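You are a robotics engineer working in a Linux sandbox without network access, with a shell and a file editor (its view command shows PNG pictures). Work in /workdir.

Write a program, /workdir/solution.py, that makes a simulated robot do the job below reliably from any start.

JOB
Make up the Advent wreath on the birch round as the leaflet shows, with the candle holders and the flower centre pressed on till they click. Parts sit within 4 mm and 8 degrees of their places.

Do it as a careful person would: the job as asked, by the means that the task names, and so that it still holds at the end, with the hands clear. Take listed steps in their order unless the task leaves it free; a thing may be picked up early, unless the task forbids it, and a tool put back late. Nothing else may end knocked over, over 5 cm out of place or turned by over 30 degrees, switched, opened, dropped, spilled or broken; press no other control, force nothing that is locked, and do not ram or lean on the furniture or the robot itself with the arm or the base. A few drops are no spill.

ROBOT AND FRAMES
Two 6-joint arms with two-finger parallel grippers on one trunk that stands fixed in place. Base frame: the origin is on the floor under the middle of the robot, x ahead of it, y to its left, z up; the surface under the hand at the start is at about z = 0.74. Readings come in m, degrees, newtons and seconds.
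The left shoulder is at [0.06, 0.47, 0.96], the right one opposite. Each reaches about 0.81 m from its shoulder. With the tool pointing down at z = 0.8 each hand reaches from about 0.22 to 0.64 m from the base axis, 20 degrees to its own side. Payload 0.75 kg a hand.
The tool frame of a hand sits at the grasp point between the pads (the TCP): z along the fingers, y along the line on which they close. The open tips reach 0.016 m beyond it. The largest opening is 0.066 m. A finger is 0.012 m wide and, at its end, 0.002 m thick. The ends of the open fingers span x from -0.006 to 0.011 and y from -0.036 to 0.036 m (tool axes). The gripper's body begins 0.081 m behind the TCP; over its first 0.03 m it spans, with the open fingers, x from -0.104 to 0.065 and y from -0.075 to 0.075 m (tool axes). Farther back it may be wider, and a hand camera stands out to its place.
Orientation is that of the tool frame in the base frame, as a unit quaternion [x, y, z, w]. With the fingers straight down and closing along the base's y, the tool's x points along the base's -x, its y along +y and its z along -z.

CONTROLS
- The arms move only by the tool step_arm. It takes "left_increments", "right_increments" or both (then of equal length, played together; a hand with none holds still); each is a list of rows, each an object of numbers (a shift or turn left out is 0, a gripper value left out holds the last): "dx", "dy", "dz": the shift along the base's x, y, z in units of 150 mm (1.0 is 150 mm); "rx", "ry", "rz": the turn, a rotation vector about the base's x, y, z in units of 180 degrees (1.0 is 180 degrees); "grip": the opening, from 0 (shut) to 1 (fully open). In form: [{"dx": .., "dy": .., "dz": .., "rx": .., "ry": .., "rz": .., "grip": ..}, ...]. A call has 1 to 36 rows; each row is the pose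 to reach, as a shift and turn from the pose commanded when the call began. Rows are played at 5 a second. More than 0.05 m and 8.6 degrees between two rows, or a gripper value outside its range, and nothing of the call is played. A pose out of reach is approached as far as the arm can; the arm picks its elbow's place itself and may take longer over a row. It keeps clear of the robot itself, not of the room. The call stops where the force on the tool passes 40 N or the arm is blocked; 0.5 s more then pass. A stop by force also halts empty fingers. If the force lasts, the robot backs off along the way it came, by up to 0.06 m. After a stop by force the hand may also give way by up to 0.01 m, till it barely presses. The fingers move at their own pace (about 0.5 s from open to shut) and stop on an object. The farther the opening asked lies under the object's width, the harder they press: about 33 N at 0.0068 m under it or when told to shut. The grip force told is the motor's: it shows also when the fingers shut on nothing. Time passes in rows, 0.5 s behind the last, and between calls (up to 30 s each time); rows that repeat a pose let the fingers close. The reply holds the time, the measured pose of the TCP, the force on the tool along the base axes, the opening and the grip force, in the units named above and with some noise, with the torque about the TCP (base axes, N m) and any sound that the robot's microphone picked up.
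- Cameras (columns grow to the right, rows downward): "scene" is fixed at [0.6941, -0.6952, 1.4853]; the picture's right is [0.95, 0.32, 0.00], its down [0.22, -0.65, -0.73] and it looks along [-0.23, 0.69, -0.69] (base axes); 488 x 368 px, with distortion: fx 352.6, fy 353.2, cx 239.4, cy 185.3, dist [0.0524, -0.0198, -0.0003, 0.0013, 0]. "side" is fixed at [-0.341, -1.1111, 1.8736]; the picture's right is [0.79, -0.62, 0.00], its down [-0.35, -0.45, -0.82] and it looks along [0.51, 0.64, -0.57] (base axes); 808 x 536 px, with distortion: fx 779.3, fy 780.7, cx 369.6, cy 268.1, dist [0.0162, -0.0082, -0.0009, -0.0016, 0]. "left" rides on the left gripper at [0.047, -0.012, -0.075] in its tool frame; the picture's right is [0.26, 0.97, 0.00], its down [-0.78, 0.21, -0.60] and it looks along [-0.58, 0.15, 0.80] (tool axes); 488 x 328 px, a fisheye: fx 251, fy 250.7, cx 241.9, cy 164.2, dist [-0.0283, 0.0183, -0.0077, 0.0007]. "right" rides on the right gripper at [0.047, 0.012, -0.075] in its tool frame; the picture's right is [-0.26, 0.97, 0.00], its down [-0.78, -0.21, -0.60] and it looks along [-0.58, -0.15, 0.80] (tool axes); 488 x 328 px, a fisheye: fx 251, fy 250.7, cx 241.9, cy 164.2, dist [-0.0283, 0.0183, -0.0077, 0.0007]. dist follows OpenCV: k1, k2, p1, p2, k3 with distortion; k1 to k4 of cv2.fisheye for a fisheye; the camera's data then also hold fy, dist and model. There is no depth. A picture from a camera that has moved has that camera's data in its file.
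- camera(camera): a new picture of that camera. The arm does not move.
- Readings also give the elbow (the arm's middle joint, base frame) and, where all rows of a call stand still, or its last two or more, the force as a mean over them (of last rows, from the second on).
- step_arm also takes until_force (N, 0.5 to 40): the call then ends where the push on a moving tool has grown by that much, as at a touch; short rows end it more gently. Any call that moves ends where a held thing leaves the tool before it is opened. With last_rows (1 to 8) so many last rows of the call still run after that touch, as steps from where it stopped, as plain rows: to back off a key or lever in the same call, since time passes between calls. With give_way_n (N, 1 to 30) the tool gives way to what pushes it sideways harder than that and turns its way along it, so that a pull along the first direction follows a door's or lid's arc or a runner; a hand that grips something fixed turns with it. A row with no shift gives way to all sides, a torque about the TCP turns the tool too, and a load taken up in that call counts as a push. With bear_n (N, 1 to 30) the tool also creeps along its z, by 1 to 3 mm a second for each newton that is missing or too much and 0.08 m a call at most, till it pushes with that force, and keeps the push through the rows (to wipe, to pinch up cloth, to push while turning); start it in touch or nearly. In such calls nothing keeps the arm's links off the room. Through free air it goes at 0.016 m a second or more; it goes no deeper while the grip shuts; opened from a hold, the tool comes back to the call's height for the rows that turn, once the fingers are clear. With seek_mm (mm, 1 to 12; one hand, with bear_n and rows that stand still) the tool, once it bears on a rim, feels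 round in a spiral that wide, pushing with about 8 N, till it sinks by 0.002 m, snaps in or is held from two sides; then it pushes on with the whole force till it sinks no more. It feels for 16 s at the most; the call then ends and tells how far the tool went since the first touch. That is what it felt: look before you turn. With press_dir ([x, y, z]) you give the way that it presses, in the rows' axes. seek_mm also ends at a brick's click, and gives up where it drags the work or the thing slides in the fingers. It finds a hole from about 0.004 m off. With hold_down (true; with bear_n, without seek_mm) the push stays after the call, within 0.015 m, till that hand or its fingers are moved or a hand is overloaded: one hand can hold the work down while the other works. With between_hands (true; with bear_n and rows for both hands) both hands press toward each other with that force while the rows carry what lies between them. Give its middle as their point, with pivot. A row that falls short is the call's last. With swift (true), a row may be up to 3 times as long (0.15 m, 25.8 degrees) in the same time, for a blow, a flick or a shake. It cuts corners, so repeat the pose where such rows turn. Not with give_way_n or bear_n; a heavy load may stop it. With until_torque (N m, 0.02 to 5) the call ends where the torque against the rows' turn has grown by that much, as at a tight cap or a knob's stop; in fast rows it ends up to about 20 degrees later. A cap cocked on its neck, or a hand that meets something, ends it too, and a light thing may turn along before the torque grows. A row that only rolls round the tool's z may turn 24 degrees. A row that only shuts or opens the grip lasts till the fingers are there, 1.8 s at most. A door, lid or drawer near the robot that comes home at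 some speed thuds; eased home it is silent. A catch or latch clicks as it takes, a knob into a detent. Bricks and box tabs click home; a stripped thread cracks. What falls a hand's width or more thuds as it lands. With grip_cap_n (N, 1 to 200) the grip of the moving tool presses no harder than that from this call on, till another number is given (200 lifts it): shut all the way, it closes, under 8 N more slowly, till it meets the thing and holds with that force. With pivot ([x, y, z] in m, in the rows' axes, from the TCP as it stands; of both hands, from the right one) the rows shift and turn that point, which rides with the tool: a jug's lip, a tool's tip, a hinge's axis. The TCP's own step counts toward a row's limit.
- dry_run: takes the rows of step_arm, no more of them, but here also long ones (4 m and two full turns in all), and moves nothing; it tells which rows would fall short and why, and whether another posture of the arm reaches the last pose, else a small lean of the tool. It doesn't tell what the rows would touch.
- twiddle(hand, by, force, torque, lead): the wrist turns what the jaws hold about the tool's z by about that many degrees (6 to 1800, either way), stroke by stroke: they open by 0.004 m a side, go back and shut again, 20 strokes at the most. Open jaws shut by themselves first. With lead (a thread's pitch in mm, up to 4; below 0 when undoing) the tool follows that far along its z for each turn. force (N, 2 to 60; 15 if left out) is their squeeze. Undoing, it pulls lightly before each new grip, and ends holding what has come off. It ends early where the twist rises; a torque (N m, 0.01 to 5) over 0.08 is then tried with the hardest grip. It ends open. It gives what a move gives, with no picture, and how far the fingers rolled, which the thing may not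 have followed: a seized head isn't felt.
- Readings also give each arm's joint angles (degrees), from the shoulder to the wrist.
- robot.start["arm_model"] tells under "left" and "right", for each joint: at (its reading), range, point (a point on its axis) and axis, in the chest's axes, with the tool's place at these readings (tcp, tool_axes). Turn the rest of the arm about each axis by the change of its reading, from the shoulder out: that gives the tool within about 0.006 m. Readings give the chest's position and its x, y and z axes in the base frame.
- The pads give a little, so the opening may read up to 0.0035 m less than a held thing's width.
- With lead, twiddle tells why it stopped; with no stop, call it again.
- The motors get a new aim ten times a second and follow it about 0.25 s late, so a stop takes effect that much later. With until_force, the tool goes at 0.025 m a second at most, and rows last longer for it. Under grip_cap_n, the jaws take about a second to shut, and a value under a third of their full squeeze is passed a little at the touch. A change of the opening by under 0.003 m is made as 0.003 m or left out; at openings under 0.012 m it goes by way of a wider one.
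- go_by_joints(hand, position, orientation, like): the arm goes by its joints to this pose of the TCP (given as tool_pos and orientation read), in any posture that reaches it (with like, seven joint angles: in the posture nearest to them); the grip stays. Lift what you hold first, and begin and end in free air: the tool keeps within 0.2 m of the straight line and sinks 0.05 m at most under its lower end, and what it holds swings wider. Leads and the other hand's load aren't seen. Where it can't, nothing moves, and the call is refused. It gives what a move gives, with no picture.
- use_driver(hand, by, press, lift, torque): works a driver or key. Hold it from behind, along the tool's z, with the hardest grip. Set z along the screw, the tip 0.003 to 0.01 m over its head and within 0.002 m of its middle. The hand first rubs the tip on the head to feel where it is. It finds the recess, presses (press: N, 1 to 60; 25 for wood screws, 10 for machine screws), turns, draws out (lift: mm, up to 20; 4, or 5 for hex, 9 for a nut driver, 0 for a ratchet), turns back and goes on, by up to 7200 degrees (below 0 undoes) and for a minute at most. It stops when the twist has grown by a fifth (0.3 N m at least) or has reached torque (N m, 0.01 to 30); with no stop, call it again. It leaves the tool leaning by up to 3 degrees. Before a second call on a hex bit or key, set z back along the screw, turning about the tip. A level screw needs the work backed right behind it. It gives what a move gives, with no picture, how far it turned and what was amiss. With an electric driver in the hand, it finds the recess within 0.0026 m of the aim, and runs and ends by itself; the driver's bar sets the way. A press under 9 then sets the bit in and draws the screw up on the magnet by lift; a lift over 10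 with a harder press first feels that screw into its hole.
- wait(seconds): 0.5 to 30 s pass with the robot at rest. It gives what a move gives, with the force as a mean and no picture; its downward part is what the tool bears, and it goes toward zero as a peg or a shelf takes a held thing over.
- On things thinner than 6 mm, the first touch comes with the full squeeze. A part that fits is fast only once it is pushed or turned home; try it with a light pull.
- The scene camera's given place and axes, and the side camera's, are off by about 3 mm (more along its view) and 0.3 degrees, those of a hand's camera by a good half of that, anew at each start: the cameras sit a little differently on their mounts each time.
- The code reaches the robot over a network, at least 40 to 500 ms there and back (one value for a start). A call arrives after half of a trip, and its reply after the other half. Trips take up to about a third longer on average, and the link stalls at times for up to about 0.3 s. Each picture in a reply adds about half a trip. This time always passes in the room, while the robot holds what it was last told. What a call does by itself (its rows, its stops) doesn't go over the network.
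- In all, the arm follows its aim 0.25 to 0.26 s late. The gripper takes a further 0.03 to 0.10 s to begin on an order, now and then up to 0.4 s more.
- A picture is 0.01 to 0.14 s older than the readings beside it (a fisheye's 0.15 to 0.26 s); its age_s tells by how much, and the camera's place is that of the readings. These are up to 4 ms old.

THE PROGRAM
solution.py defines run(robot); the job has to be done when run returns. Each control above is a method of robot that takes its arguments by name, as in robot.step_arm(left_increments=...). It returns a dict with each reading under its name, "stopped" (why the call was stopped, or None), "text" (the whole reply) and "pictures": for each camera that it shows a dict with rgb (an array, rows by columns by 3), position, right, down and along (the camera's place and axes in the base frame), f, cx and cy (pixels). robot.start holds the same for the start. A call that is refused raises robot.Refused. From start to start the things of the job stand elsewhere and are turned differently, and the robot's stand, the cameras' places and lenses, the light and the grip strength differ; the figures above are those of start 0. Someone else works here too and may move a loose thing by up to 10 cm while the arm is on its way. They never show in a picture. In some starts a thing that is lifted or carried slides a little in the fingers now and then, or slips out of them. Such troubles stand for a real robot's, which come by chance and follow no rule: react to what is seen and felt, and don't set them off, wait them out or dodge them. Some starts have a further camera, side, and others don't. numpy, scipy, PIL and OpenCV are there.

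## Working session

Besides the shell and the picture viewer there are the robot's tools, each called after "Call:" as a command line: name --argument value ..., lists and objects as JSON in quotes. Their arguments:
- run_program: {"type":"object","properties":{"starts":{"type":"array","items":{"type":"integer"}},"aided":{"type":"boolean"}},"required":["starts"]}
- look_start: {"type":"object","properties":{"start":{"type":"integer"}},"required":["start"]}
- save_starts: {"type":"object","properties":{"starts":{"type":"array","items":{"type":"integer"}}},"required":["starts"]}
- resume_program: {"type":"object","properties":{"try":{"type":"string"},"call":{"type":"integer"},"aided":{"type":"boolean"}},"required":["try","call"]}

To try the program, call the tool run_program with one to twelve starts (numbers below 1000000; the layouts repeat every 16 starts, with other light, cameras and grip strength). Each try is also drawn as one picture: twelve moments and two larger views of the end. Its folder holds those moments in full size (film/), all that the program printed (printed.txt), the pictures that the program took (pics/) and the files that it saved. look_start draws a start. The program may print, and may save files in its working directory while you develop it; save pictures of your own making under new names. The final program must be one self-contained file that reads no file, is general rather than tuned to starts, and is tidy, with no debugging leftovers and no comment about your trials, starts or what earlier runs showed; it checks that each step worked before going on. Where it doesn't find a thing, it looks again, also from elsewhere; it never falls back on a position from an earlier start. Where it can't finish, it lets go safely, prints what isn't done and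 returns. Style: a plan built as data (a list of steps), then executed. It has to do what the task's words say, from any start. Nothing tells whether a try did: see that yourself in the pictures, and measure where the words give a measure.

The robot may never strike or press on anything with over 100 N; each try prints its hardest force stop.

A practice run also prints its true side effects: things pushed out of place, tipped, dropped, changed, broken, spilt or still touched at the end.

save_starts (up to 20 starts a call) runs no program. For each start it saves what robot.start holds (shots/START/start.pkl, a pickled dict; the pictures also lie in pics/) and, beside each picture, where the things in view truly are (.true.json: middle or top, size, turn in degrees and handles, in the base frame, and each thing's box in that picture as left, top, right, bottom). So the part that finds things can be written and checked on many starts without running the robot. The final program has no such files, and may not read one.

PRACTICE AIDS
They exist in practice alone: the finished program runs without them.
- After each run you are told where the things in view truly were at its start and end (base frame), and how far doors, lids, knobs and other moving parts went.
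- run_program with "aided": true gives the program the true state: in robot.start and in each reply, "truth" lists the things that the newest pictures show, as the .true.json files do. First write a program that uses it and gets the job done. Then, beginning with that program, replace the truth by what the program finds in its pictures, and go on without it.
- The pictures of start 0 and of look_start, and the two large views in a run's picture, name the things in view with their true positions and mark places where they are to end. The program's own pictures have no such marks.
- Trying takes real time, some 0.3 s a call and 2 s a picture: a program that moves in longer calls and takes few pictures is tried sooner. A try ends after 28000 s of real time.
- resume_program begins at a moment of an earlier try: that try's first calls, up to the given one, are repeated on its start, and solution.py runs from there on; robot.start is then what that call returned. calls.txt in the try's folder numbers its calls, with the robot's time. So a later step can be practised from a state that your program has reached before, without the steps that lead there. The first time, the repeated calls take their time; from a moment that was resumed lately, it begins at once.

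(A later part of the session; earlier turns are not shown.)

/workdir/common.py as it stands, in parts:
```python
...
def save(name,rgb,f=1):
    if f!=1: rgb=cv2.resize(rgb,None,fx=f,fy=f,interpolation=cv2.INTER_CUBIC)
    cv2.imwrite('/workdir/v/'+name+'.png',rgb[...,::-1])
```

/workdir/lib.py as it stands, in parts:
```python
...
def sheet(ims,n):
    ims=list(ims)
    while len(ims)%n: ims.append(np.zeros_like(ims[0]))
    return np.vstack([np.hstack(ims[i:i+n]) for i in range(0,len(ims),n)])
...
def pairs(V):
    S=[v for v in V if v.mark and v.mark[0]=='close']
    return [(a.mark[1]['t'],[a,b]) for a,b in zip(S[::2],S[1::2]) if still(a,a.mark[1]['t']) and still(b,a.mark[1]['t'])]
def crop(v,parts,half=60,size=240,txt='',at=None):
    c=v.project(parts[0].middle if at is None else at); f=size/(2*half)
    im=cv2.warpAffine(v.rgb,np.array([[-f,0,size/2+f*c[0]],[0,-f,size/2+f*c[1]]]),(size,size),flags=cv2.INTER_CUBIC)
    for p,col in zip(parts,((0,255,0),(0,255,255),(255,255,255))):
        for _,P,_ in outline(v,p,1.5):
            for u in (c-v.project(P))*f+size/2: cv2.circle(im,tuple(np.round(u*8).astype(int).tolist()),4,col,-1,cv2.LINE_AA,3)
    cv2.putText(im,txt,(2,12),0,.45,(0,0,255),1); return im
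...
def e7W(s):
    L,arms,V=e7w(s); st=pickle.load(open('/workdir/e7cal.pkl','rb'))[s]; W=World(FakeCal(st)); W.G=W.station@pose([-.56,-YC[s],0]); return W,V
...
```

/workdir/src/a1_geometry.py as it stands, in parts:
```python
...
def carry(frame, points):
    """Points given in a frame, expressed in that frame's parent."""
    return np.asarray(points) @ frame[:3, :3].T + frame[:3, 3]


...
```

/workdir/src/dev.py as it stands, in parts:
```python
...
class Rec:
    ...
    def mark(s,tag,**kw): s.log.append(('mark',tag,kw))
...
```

```bash
cd /workdir && cat src/a5_sight.py src/a6_moves.py src/dev.py src/e7.py
```

```text
# ------------------------------------------------------------------- sight

def outline(view, part, spacing=3.0):
    """For each piece: its colour, points on its share of the silhouette, and their normals in the picture."""
    hulls = []
    for colour, points in part.kind.pieces:
        points = carry(part.frame, points)
        pixels = view.project(points)
        order = cv2.convexHull(np.float32(pixels), returnPoints=False)[:, 0]
        order = np.r_[order, order[0]]
        edges = np.diff(pixels[order], axis=0)
        hulls.append((colour, points[order], pixels[order[:-1]], edges, unit(edges[:, ::-1] * [1, -1])))
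    for colour, points, corners, edges, normals in hulls:
        way = np.r_[0, np.cumsum(norm(edges))]
        stops = np.arange(0, way[-1], spacing)
        rim = np.stack([np.interp(stops, way, axis) for axis in points.T], -1)
        pixels, free = view.project(rim), np.ones(len(rim), bool)
        for _, _, other, _, outward in hulls:
            if other is not corners:
                free &= (pixels @ outward.T - np.sum(other * outward, 1)).max(1) > 1.5
        if free.any():
            yield colour, rim[free], normals[np.searchsorted(way, stops[free], "right") - 1]
    if faces(view, part) > 0.2:
        rim = carry(part.frame, lathe(part.kind.bore[None], int(8 + 3 * part.kind.bore[1] / MM)))
        pixels = view.project(rim)
        normals = unit((np.roll(pixels, 1, 0) - np.roll(pixels, -1, 0))[:, ::-1] * [1, -1])
        yield "bore", rim, normals * np.sign(normals[0] @ (pixels[0] - pixels.mean(0)))


def faces(view, part):
    """How squarely a part's bore is turned to a camera."""
    if part.kind.bore is None:
        return -1
    height = part.kind.bore[0]
    return unit(view.eye - part.foot - height * part.axis) @ part.axis * np.sign(height - part.kind.middle)


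def trace(world, view, part, reach):
    """Outline points and normals, how far along these the picture has its edge, and how surely."""
    found, steps = [], np.arange(-2 * reach - 10, 2 * reach + 11) / 2
    for colour, points, normals in outline(view, part):
        lines = view.project(points)[:, None] + steps[:, None] * normals[:, None]
        clear, shades = cv2.erode(sample(view.clear, lines), np.ones((1, 5))), sample(view.smooth, lines)
        span = 5 if colour == "scales" else 3
        own = cv2.blur(sample(view.colours[colour], lines), (2 * span - 1, 1))
        drop = np.clip(np.roll(own, span, 1) - np.roll(own, -span, 1), 0, 2) / 2
        sharp = norm(np.gradient(shades, axis=1)) / (norm(shades) + 40) / 0.03
        strength = drop if colour == "scales" else np.minimum(2 * drop, 1) * (sharp + 0.3 * drop)
        best = 10 + np.argmax((strength * np.exp(-0.5 * (steps / reach)**2))[:, 10:-10], 1)
        left, peak, right = (strength[np.arange(len(best)), best + k] for k in (-1, 0, 1))
        offset = steps[best] + 0.5 * np.clip((right - left) / (2 * np.maximum(2 * peak - left - right, 1e-6)), -1, 1)
        sure = np.minimum(peak * 2, 1) * clear[np.arange(len(best)), best] * clear[:, len(steps) // 2]
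        sure *= world.in_sight(view.eye, points)
        noise = 0.6 + (1.5 * MM if colour == "scales" else 0) * view.focal[0] / norm(part.middle - view.eye)
        found.append(np.c_[points, normals, offset, sure, np.full(len(best), noise)])
    return np.vstack(found)


def doubt(shift, spin, frame=np.eye(4)):
    """The information in a guess that may be off by these shifts and turns along a frame's axes."""
    axes = np.kron(np.eye(2), frame[:3, :3])
    return axes @ np.diag(np.r_[np.broadcast_to(shift, 3), np.broadcast_to(spin, 3)]**-2.0) @ axes.T


def fit(world, part, views, known, reaches=(10, 6, 4, 3, 2, 2), guess=None):
    """The part moved till its outline lies on the edges in the views."""
    guess = guess or part
    for reach in reaches:
        slopes, rows = [], []
        for view in views:
            found = trace(world, view, part, reach)
            points, normals = found[:, :3], found[:, 3:5]
            push = np.stack([np.sum((view.project(points + d) - view.project(points)) * normals, 1) / 1e-5
                             for d in np.eye(3) * 1e-5], -1)
            slopes.append(np.c_[push, np.cross(points - part.middle, push)])
            rows.append(found[:, 5:])
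        slope, (offset, sure, noise) = np.vstack(slopes), np.vstack(rows).T
        change, astray = np.zeros(6), part.change_from(guess)
        for tolerance in (reach / 2, 1.5, 1.5):
            weighted = slope.T * sure / (1 + ((offset - slope @ change) / noise / tolerance)**2) / noise**2 / 3
            change = np.linalg.solve(known + weighted @ slope, weighted @ offset - known @ astray)
        part = part.changed(change)
    return part


def likeness(view, part):
    """How well a part's pieces are filled with their colours, less the spill around; and the share in view."""
    pixels = [view.project(carry(part.frame, points)) for _, points in part.kind.pieces]
    labels = np.zeros(view.clear.shape, np.uint8)
    for label, piece in enumerate(pixels, 1):
        fill(labels, piece, label)
    inside = labels > 0
    around = (cv2.dilate(labels, disc(9)) > 0) & ~inside
    own = sum(np.sum((view.colours[colour] * view.clear)[labels == label])
              for label, (colour, _) in enumerate(part.kind.pieces, 1))
    spill = np.sum((np.maximum(view.colours[part.kind.colour], 0) * view.clear)[around])
    seen = view.clear[inside].sum()
    return (own - spill) / (seen + 20), seen / max(cv2.contourArea(cv2.convexHull(np.float32(np.vstack(pixels)))), seen, 1)


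# ------------------------------------------------------------------ travel

TRAVEL_GAP = 0.018


def raised(arm, tool, lift):
    """A tool frame lifted, and drawn in as far as the arm's reach demands."""
    tool = shifted(tool, lift * UP)
    wrist = tool[:3, 3] - WRIST_TO_TCP * tool[:3, 2] - arm.shoulder
    excess = norm(wrist[:2]) - np.sqrt((WRIST_REACH - 2 * MM)**2 - wrist[2]**2)
    return shifted(tool, -max(excess, 0) * heading(bearing(wrist)))


def travel(world, arm, tool, load=None, opening=None, **options):
    """Go to a tool frame over everything on the table, as low as is safe."""
    shape = hand_points(max(arm.width, opening or 0))
    shape = shape if load is None else np.vstack([shape, load.points])
    start = arm.tool

    def gap(frame):
        return world.clearance(carry(frame, shape))

    start_gap, end_gap = min(gap(start), TRAVEL_GAP) - 2 * MM, min(gap(tool), TRAVEL_GAP) - 2 * MM
    for level in (0, 0.82, 0.85, 0.88, 0.91, 0.95, 1.0):
        up, down = (raised(arm, end, max(level - end[2, 3], 0)) for end in (start, tool))
        rise = between(start, up, 0.02) if level > start[2, 3] else []
        fall = between(down, tool, 0.015) if level > tool[2, 3] else []
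        across = sweep(arm.shoulder, arm.joints_for(up), arm.joints_for(down))
        needs = [start_gap] * len(rise) + [end_gap] * len(fall)
        for q in across:
            place = arm.tool_at(q)[:3, 3]
            needs.append(min(TRAVEL_GAP, start_gap + 0.3 * norm(place - start[:3, 3]), end_gap + 0.3 * norm(place - tool[:3, 3])))
        if all(gap(frame) > need for frame, need in zip(rise + fall + [arm.tool_at(q) for q in across], needs)):
            break
    arm.drive([arm.joints_for(frame) for frame in rise] + across + [arm.joints_for(frame) for frame in fall],
              grip=opening, **options)


def at_ease(arm, tool):
    """How awkward a tool frame is for an arm; None if it is out of reach."""
    q = solve(arm.shoulder, tool)
    if q is None:
        return None
    stretch = norm(tool[:3, 3] - WRIST_TO_TCP * tool[:3, 2] - arm.shoulder)
    return (max(0, stretch - 0.575) / 0.02)**2 + (max(0, 28 * DEG - q[4]) / (9 * DEG))**2 + (q[3] / 2.2)**2 + (q[5] / 3)**2


def looking(arm, target, yaw, lean, distance, below=17 * DEG):
    """The tool frame whose camera has a target this far off, in the clear part of its picture."""
    rotation = attitude(yaw, lean)
    return pose(target - rotation @ (distance * np.array([-np.sin(below), 0, np.cos(below)]) + arm.mount[:3, 3]), rotation)


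def look_at(world, arm, target, yaw, dip, distance):
    """Picture a target from as near to the wished yaw, dip and distance as is free and in reach."""
    options, shape = [], hand_points(MAX_OPENING)
    for aside in np.arange(-90, 91, 15) * DEG:
        for steeper in (-12 * DEG, 0, 12 * DEG, 25 * DEG):
            for farther in (0, 0.03, 0.07):
                for below in (8 * DEG, 22 * DEG):
                    tool = looking(arm, target, yaw + aside, np.pi / 2 - dip - steeper - below, distance + farther, below)
                    effort = at_ease(arm, tool)
                    if effort is not None:
                        options.append((0.15 * effort + (aside / 0.6)**2 + (steeper / 0.25)**2 + farther / 0.04, tool))
    for _, tool in sorted(options, key=lambda option: option[0]):
        if world.clearance(carry(tool, shape)) > 0.022:
            travel(world, arm, tool, opening=MAX_OPENING, rest=1)
            return arm.look()
    raise Trouble("no place to look from")

import pickle, time
np.set_printoptions(precision=2, suppress=True, linewidth=220)
class Rec:
    """dev recorder"""
    def __init__(s, robot):
        s._r=robot; s.start=robot.start; s.Refused=robot.Refused; s.log=[]; s.arms=[]
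    def __getattr__(s, name):
        f=getattr(s._r,name)
        def g(**kw):
            o=f(**kw)
            e={k:v for k,v in o.items()}
            if name=='camera':
                e['pictures']={c:{**p,'rgb':cv2.imencode('.png',p['rgb'])[1]} for c,p in o['pictures'].items()}
            s.log.append((name,kw,e))
            ex=[l for l in o['text'].split('\n') if not l.startswith(('left_','right_','chest','time','taken','truth')) and 'joints allow' not in l and 'stops so far' not in l]
            if ex or o['stopped']: print('   #',len(s.log),name,o.get('time'),o['stopped'],[l[:260] for l in ex])
            return o
        return g
    def mark(s,tag,**kw): s.log.append(('mark',tag,kw))
    def done(s): pickle.dump(s.log,open('log.pkl','wb'))

def looking0(arm, target, lean, sw, dist, el):
    R = attitude(bearing(target - arm.shoulder) + sw * DEG, lean * DEG)
    return pose(target - R @ [-np.sin(el), 0, np.cos(el)] * dist - R @ arm.mount[:3, 3], R)
LOOKS={'left':[(35,0,.3,.3),(35,-60,.3,.3),(5,-30,.3,.55),(20,0,.25,.3),(5,30,.3,.55),(20,60,.26,.3),(35,60,.3,.3)],
       'right':[(35,0,.3,.3),(35,-30,.3,.3),(20,-30,.3,.3),(20,-30,.3,.55),(20,30,.3,.55),(35,30,.3,.3)]}
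def parkq(arm):
    s=np.sign(arm.shoulder[1]); return solve(arm.shoulder,pose([0.36,s*0.5,1.0],attitude(0,10*DEG)))
def devcal(robot,yc=None):
    arms=[Arm(robot,'left'),Arm(robot,'right')]; cal=Calibration(arms); S=[]; spots=[]
    for a in arms: a.jump(parkq(a))
    for a in arms:
        for L in LOOKS[a.side]:
            q=solve(a.shoulder,looking0(a,np.array([.56,.055,.775]),*L))
            if q is None: print('skip',a.side,L); continue
            a.glide(q,rest=1); v=a.look(); f=find_round(v)
            if f is not None: S.append((v,f[1],f[2])); spots.append(f[0])
        a.glide(parkq(a))
    cal.spot[:]=np.median(spots,axis=0)
    if yc: cal.spot[:]=[.56,yc,0]; cal.cover[24,24]=cal.cover[25,25]=1e-6
    miss=cal.fit(S)[2]; ok=cal.learn(S)
    print('cal',[len(s[2]) for s in S],ok,round(miss,2),'L',np.r_[cal.state[:6]/DEG,cal.state[6:9]/MM],'R',np.r_[cal.state[12:18]/DEG,cal.state[18:21]/MM],cal.spot/[MM,MM,DEG])
    robot.mark('cal',state=cal.state.copy(),cover=cal.cover.copy(),mounts=[a.mount for a in arms])
    return arms,cal

def truthof(o,name,near):
    T=[t for t in o.get('truth',[]) if name in t['name']]
    return min(T,key=lambda t:norm(np.array(t['centre'])-near)) if T else None
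def tsettle(a,point,target,tol,tries=10,tag=''):
    out=[]; Rz=rot_z(a.q[0]); tol=np.array(tol)*MM
    m=carry(a.tool,point)-target; out.append(m@Rz/MM)
    for k in range(tries):
        if norm(m/tol)<1: break
        m=a.nudge(point,target,tol.min()/tol); out.append(m@Rz/MM)
    print('settle',tag,' '.join('(%.1f %.1f %.1f)'%tuple(o) for o in out))
def state(a,point,target,tag=''):
    Rz=rot_z(a.q[0]); print(tag,np.round((carry(a.tool,point)-target)@Rz/MM,1),'lag',(a.q-a.aim)/DEG,'F',np.round(a.force@Rz),'w %.1f sq %.0f'%(a.width/MM,a.squeeze))

KINDS={k.name:k for k in (GREEN,RED,HOLDER,CONE,BAUBLE,CANDLE)}
def alltruth(r):
    T={}
    for t in r.start.get('truth',[]): T[(t['name'],tuple(t['centre']))]=t
    return list(T.values())
def truepart(t):
    k=KINDS[t['name']]; return Part(k,np.array(t['centre'])-UP*t['size'][2]/2,UP)

def run(robot):
    r=Rec(robot)
    try: main(r)
    finally: r.done()
Z=np.zeros(3)
def main(r):
    (L,R),cal=devcal(r); W=World(cal); TT=alltruth(r); W.loose=[truepart(t) for t in TT]; r.mark('truth',T=TT); c=cal.middle
    W.loose+=[Part(CONE,np.r_[c[0]+x,c[1]+.19,.752],UP) for x in RACK_SLOTS]
    def rad(a,p): return bearing(p-a.shoulder)
    for x,y,sw in ((-.08,-.30,0),(.1,-.35,-25),(.12,-.22,25),(-.05,-.2,30)):
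        p=c+[x,y,-.01]; r.mark('survey'); look_at(W,R,p,rad(R,p)+sw*DEG,58*DEG,.28)
    for t in TT:
        if 'whorl' in t['name'] or t['name']=='red candle' and t['centre'][0]<.46:
            p=np.array(t['centre'])
            for sw,dip in ((-40,50),(40,45)): r.mark('close',t=t); look_at(W,R,p,rad(R,p)+sw*DEG,dip*DEG,.16)
    travel(W,R,R.tool_at(parkq(R)))
    r.mark('leaflet'); travel(W,L,pose([.66,c[1]+.0,.90],attitude(-25*DEG,62*DEG)),rest=1); L.look()
    for x,y,sw in ((.13,.22,0),(.13,.40,0),(0,.42,35),(0,.26,-30),(-.03,.22,30),(-.18,.16,0),(-.18,.28,40),(-.15,.38,0),(.05,.38,-30)):
        p=c+[x,y,0]; r.mark('survey'); look_at(W,L,p,rad(L,p)+sw*DEG,60*DEG,.28)
    S=[t for t in TT if t['centre'][1]>c[1]]
    for t in sorted(S,key=lambda t:t['centre'][0]):
        p=np.array(t['centre'])
        if t['tilt']==0 and abs(t['yaw']+90)<6 and 'holder' not in t['name'] and int(p[0]*1000)%2: continue
        for sw,dip in ((-50,45),(45,42)): r.mark('close',t=t); look_at(W,L,p,rad(L,p)+sw*DEG,dip*DEG,.15)
    print('done',len(r.log))
```

```bash
cd /workdir && cat lib.py sim.py; cat t36.py
```

```text
import glob,pickle
for f in sorted(glob.glob('/workdir/src/a*.py')): exec(open(f).read())
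from common import save
np.set_printoptions(precision=2,suppress=True,linewidth=220)
def getlog(d):
    L=pickle.load(open(f'/workdir/runs/{d}/log.pkl','rb'))
    for n,k,e in L:
        if n=='camera':
            for p in e['pictures'].values(): p['rgb']=cv2.imdecode(p['rgb'],1)
    return L
def sheet(ims,n):
    ims=list(ims)
    while len(ims)%n: ims.append(np.zeros_like(ims[0]))
    return np.vstack([np.hstack(ims[i:i+n]) for i in range(0,len(ims),n)])
class FakeArm:
    def __init__(s,side,mount,errors):
        s.side=side;s.shoulder=np.array([.06,.47 if side=='left' else -.47,.96]);s.mount=mount;s.errors=errors;s.width=.066
def replay(d,calfrom=None):
    """-> log, arms, list of (index, view, last reply, last mark)"""
    L=getlog(d); C=[e for n,k,e in (getlog(calfrom) if calfrom else L) if n=='mark' and k=='cal'][0]
    arms={h:FakeArm(h,C['mounts'][i],C['state'][12*i:12*i+12]) for i,h in enumerate(('left','right'))}
    V=[];last=None;mk=None
    for i,(n,k,e) in enumerate(L):
        if n=='mark': mk=(k,e)
        elif n=='camera':
            h=k['camera']
            if h in arms:
                if last: arms[h].width=last[h+'_width']
                v=View(e['pictures'][h],arms[h]); v.i=i; v.last=last; v.mark=mk; v.truth=e.get('truth'); V.append(v)
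        else: last=e
    return L,arms,V,C
def toolof(arm,r):
    q=backward(arm.shoulder,pose(r[arm.side+'_tool_pos'],Rotation.from_quat(r[arm.side+'_orientation']).as_matrix()))
    return forward(arm.shoulder,q+arm.errors[:6])
def draw(im,uv,f=1,col=(0,255,0),closed=False):
    cv2.polylines(im,[np.round(((np.asarray(uv)+.5)*f-.5)*8).astype(np.int32)],closed,col,1,cv2.LINE_AA,3)
def big(v,f=2): return cv2.resize(v.rgb,None,fx=f,fy=f,interpolation=cv2.INTER_CUBIC)
E7={0:'008',2:'008',**{k:'009' for k in (1,3,4,5,6,7,8)},**{k:'010' for k in range(9,16)}}
def e7(s): return replay(f'{E7[s]}_start{s}')
YC={s:(.03 if s in (2,6,12,13,14) else .08) for s in range(16)}
def e7p(s):
    """e7 views with the calibration pinned to truth"""
    L,arms,V,C=e7(s); st=pickle.load(open('/workdir/e7cal.pkl','rb'))[s]
    arms['left'].errors=st[:12]; arms['right'].errors=st[12:24]
    for v in V: v.place()
    return L,arms,V
def orthov(v,z,x0,x1,y0,y1,res):
    X,Y=np.meshgrid(np.arange(x1,x0,-res),np.arange(y1,y0,-res),indexing='ij')
    uv=v.project(np.stack([X,Y,np.full(X.shape,z)],-1)).astype(np.float32)
    return cv2.remap(v.rgb,uv[...,0],uv[...,1],cv2.INTER_LINEAR)
def whiteof(V,arms,yc):
    for h,a in arms.items():
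        c=[]
        for v in V:
            if v.arm.side==h and v.mark is None:
                uv=v.project(np.array([.56,yc,.748])+.15*heading(np.arange(0,360,10)*DEG)).round().astype(int)
                ok=(uv[:,0]>40)&(uv[:,0]<450)&(uv[:,1]>0)&(uv[:,1]<328); x=np.log(v.rgb[uv[ok,1],uv[ok,0]]+6.); c.append(x[(x[:,1]>4.4)&(x[:,2]-x[:,1]>-.2)])
        a.white=np.median(np.vstack(c),0).astype(np.float32)
def e7w(s):
    L,arms,V=e7p(s); whiteof(V,arms,YC[s]); return L,arms,V
KINDS={k.name:k for k in (GREEN,RED,HOLDER,CONE,BAUBLE,CANDLE)}
def still(v,t): return any(u['name']==t['name'] and norm(np.array(u['centre'])-t['centre'])<.003 for u in v.truth)
def pairs(V):
    S=[v for v in V if v.mark and v.mark[0]=='close']
    return [(a.mark[1]['t'],[a,b]) for a,b in zip(S[::2],S[1::2]) if still(a,a.mark[1]['t']) and still(b,a.mark[1]['t'])]
def crop(v,parts,half=60,size=240,txt='',at=None):
    c=v.project(parts[0].middle if at is None else at); f=size/(2*half)
    im=cv2.warpAffine(v.rgb,np.array([[-f,0,size/2+f*c[0]],[0,-f,size/2+f*c[1]]]),(size,size),flags=cv2.INTER_CUBIC)
    for p,col in zip(parts,((0,255,0),(0,255,255),(255,255,255))):
        for _,P,_ in outline(v,p,1.5):
            for u in (c-v.project(P))*f+size/2: cv2.circle(im,tuple(np.round(u*8).astype(int).tolist()),4,col,-1,cv2.LINE_AA,3)
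    cv2.putText(im,txt,(2,12),0,.45,(0,0,255),1); return im
class FakeCal(Calibration):
    def __init__(s,st): s.state=st; s.spot=st[24:27]
def e7W(s):
    L,arms,V=e7w(s); st=pickle.load(open('/workdir/e7cal.pkl','rb'))[s]; W=World(FakeCal(st)); W.G=W.station@pose([-.56,-YC[s],0]); return W,V
def upright(W,t):
    k=KINDS[t['name']]; c=np.array(t['centre']); foot=c-UP*t['size'][2]/2
    foot[2]=min((.74,.748,.752,.766),key=lambda z:abs(z-foot[2]))
    if k is RED: foot=foot-.00257*heading(t['yaw']*DEG)
    return Part(k,W.G@pose(foot,rot_z(t['yaw']*DEG)))
"""crude kinematic stand-in for checking that a program runs and keeps clear"""
import pickle,numpy as np,sys,time
G={};exec(open('/workdir/solution.py').read(),G);globals().update({k:v for k,v in G.items() if not k.startswith('__')})
import common
class Fake:
    class Refused(Exception): pass
    def __init__(s,n):
        s.start=common.load(n); s.start['truth']=common.truth(n); s.o={k:v for k,v in s.start.items() if k not in('pictures',)}; s.T={h:pose(s.o[h+'_tool_pos'],Rotation.from_quat(s.o[h+'_orientation']).as_matrix()) for h in('left','right')}
        s.M={h:inverse(s.T[h])@camera_frame(s.start['pictures'][h]) for h in s.T}; s.t=0; s.o['text']=''
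    def rep(s):
        for h,T in s.T.items(): s.o[h+'_tool_pos']=T[:3,3].tolist(); s.o[h+'_orientation']=Rotation.from_matrix(T[:3,:3]).as_quat().tolist()
        s.o['time']=s.t; return dict(s.o)
    def step_arm(s,**k):
        for h in s.T:
            for r in k.get(h+'_increments',[])[-1:]:
                s.T[h]=pose(s.T[h][:3,3]+.15*np.array([r['dx'],r['dy'],r['dz']]),turn(np.pi*np.array([r['rx'],r['ry'],r['rz']]))@s.T[h][:3,:3]); s.t+=.7+.2*len(k[h+'_increments'])
        return s.rep()
    def go_by_joints(s,hand,position,orientation,like): s.T[hand]=pose(position,Rotation.from_quat(orientation).as_matrix()); return s.rep()
    def camera(s,camera):
        F=s.T[camera]@s.M[camera]; print(camera,s.T[camera][:3,3],backward(np.array([.06,.47 if camera=='left' else -.47,.96]),s.T[camera])/DEG,round(s.t))
        return {'text':'','stopped':None,'pictures':{camera:{**s.start['pictures'][camera],'position':F[:3,3],'right':F[:3,0],'down':F[:3,1],'along':F[:3,2]}}}
def fakecal(r,yc=None):
    arms=[Arm(r,'left'),Arm(r,'right')]; cal=Calibration(arms); cal.spot[:]=[.56,.08,0]; return arms,cal
G['devcal']=fakecal
t=time.time(); G['main'](Rec(Fake(int(sys.argv[1])))); print(time.time()-t)
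from lib import *
# zoom with rings overlaid
ims=[]
def z(v,p,rings,half,at=None):
    c=v.project(p.middle if at is None else at); size=380; f=size/(2*half)
    im=cv2.warpAffine(v.rgb,np.array([[-f,0,size/2+f*c[0]],[0,-f,size/2+f*c[1]]]),(size,size),flags=cv2.INTER_CUBIC)
    im=np.clip(im*(230/np.percentile(im,99)),0,255).astype(np.uint8)
    for h,r in rings:
        for u in (c-v.project(carry(p.frame,lathe(np.array([[h,r]])*MM,28))))*f+size/2: cv2.circle(im,tuple(np.round(u*8).astype(int).tolist()),8,(0,255,255),-1,cv2.LINE_AA,3)
    ims.append(im)
W,V=e7W(7)
for t,vs in pairs(V):
    if t['tilt']: continue
    p=fit(W,upright(W,t),vs,doubt([.01,.01,.0001],[.002,.002,.1])); k=p.kind
    if k.leaves:
        p=fit(W,p,vs,doubt([.01,.01,.01],[.002,.002,.1])); p.frame[2,3]=.748
        for v in vs: z(v,p,[(12,8),(12,3),(3,8)],25,p.foot+.007*UP)
    if k is CANDLE:
        for v in vs: z(v,p,[(86,10.3),(96,3)],35,p.foot+.08*UP); z(v,p,[(14,10.5)],35,p.foot+.02*UP)
    if k is HOLDER and len(ims)<10:
        for v in vs: z(v,p,[(37,13.8),(37,11.3),(16.5,19),(16.5,13)],42)
W,V=e7W(8)
for t,vs in pairs(V):
    if t['tilt'] and 'holder' in t['name']:
        best=max((fit(W,HOLDER.at(carry(W.G,t['centre']),rot_z(a)@rot_y(49*DEG)@UP),vs,doubt(.01,.3)) for a in np.arange(8)*45*DEG),key=lambda p:sum(likeness(v,p)[0] for v in vs)); print(best.tilt/DEG,best.foot)
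        for v in vs: z(v,best,[(37,13.6),(37,11.4),(16,18.8),(0,4)],45)
L,arms,V,C=replay('007_start0'); whiteof(V,arms,.08); W=World(FakeCal(C['state']))
for v in V:
    if v.i in (138,142,156):
        p=fit(W,HOLDER.at(v.tool[:3,3]+.004*UP),[v],doubt(.01,.2)); z(v,p,[(37,13.6),(37,11.4),(16,18.8),(0,4)],60); print(carry(inverse(v.tool),p.middle)/MM,p.tilt/DEG)
save('fit',sheet(ims,5))
```

```bash
cd /workdir && cat > t37.py <<'E'
from lib import *
ims=[]
for s in range(16):
    W,V=e7W(s)
    for t,vs in pairs(V):
        if ('cone' in t['name'] or 'bauble' in t['name']) and t['tilt']:
            c=carry(W.G,t['centre'])
            for v in vs: ims.append(crop(v,[],70,200,'%d %s %d'%(s,t['name'][:4],t['tilt']),at=c))
print(len(ims)); save('tilted',sheet(ims[:48],8))
E
python t37.py
```

```text
44
```

View /workdir/v/tilted.png

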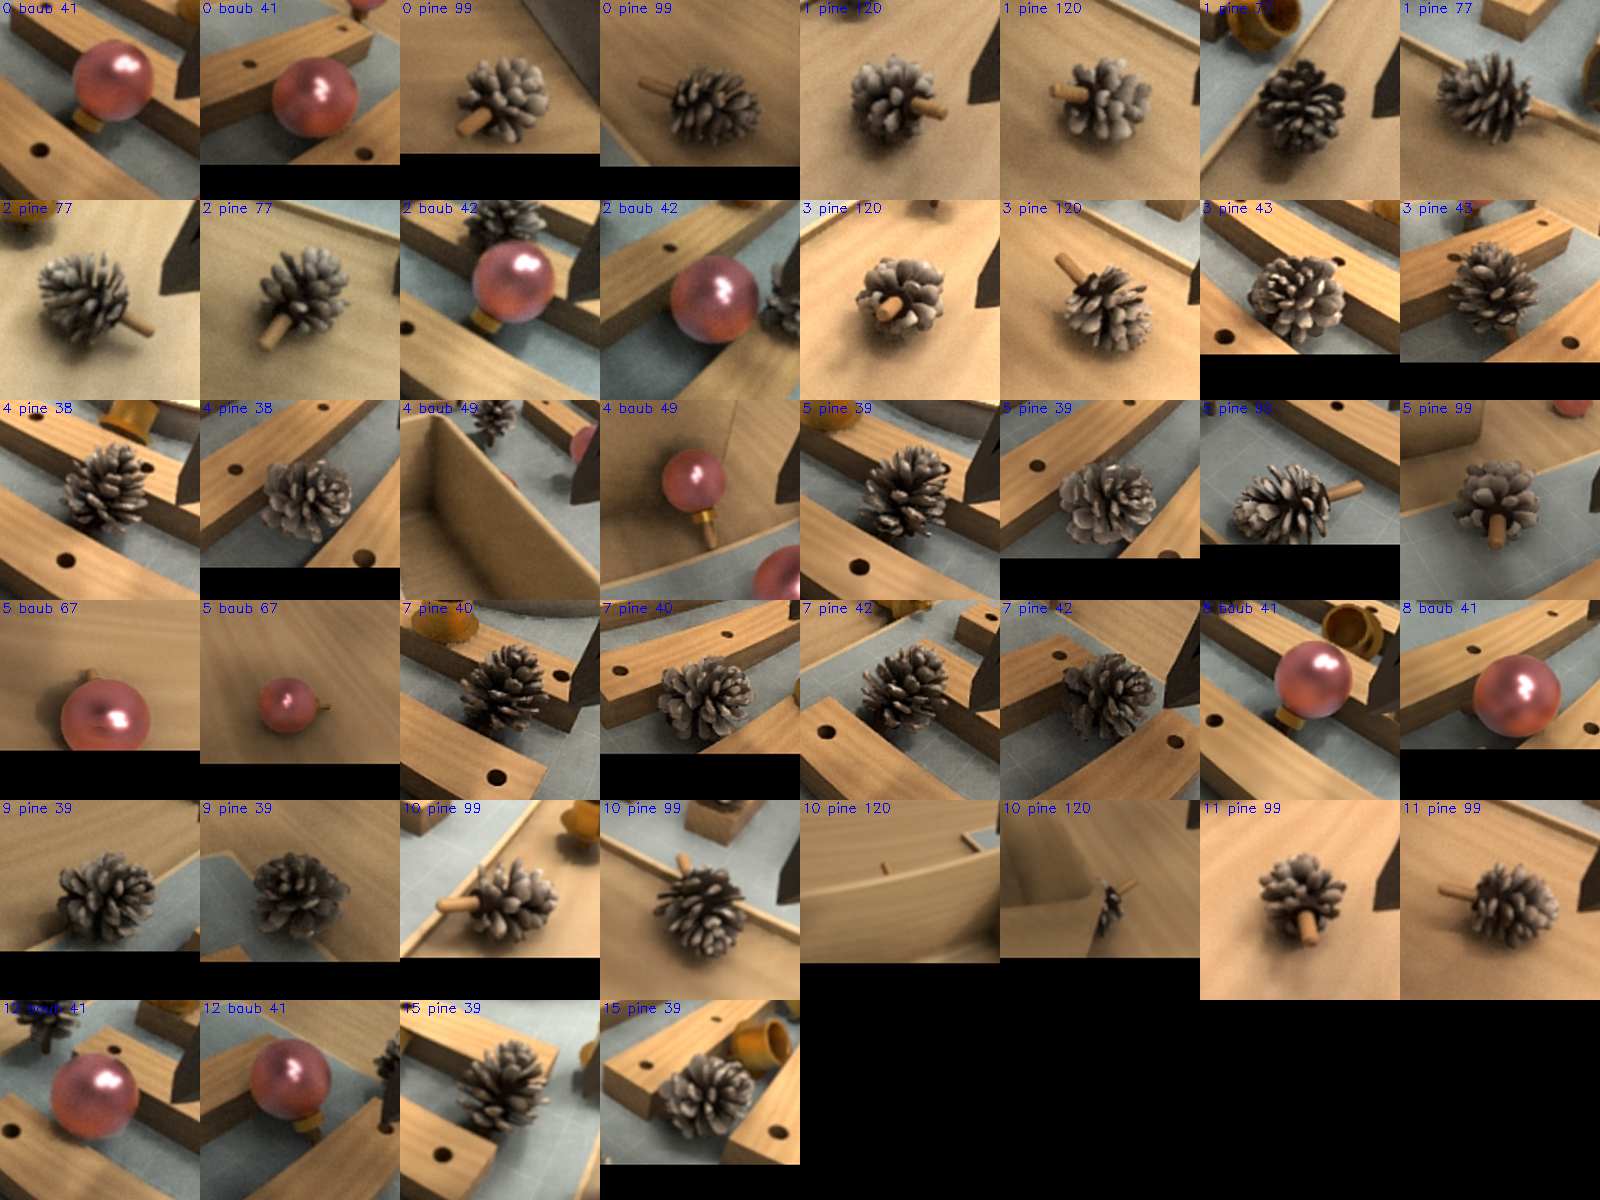

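```bash
cd /workdir && cat > t38.py <<'E'
from lib import *
# ortho of right side to measure pegs and centre
ims=[]
for s in (0,7,3):
    W,V=e7W(s)
    S=[v for v in V if v.arm.side=='right' and v.mark and v.mark[0] in('survey','close')]
    for v in (S[0],S[1],S[3],S[4]): ims.append(v.rgb[::-1,::-1].copy())
save('right',sheet(ims,4))
E
python t38.py
```

```text
(no output)
```

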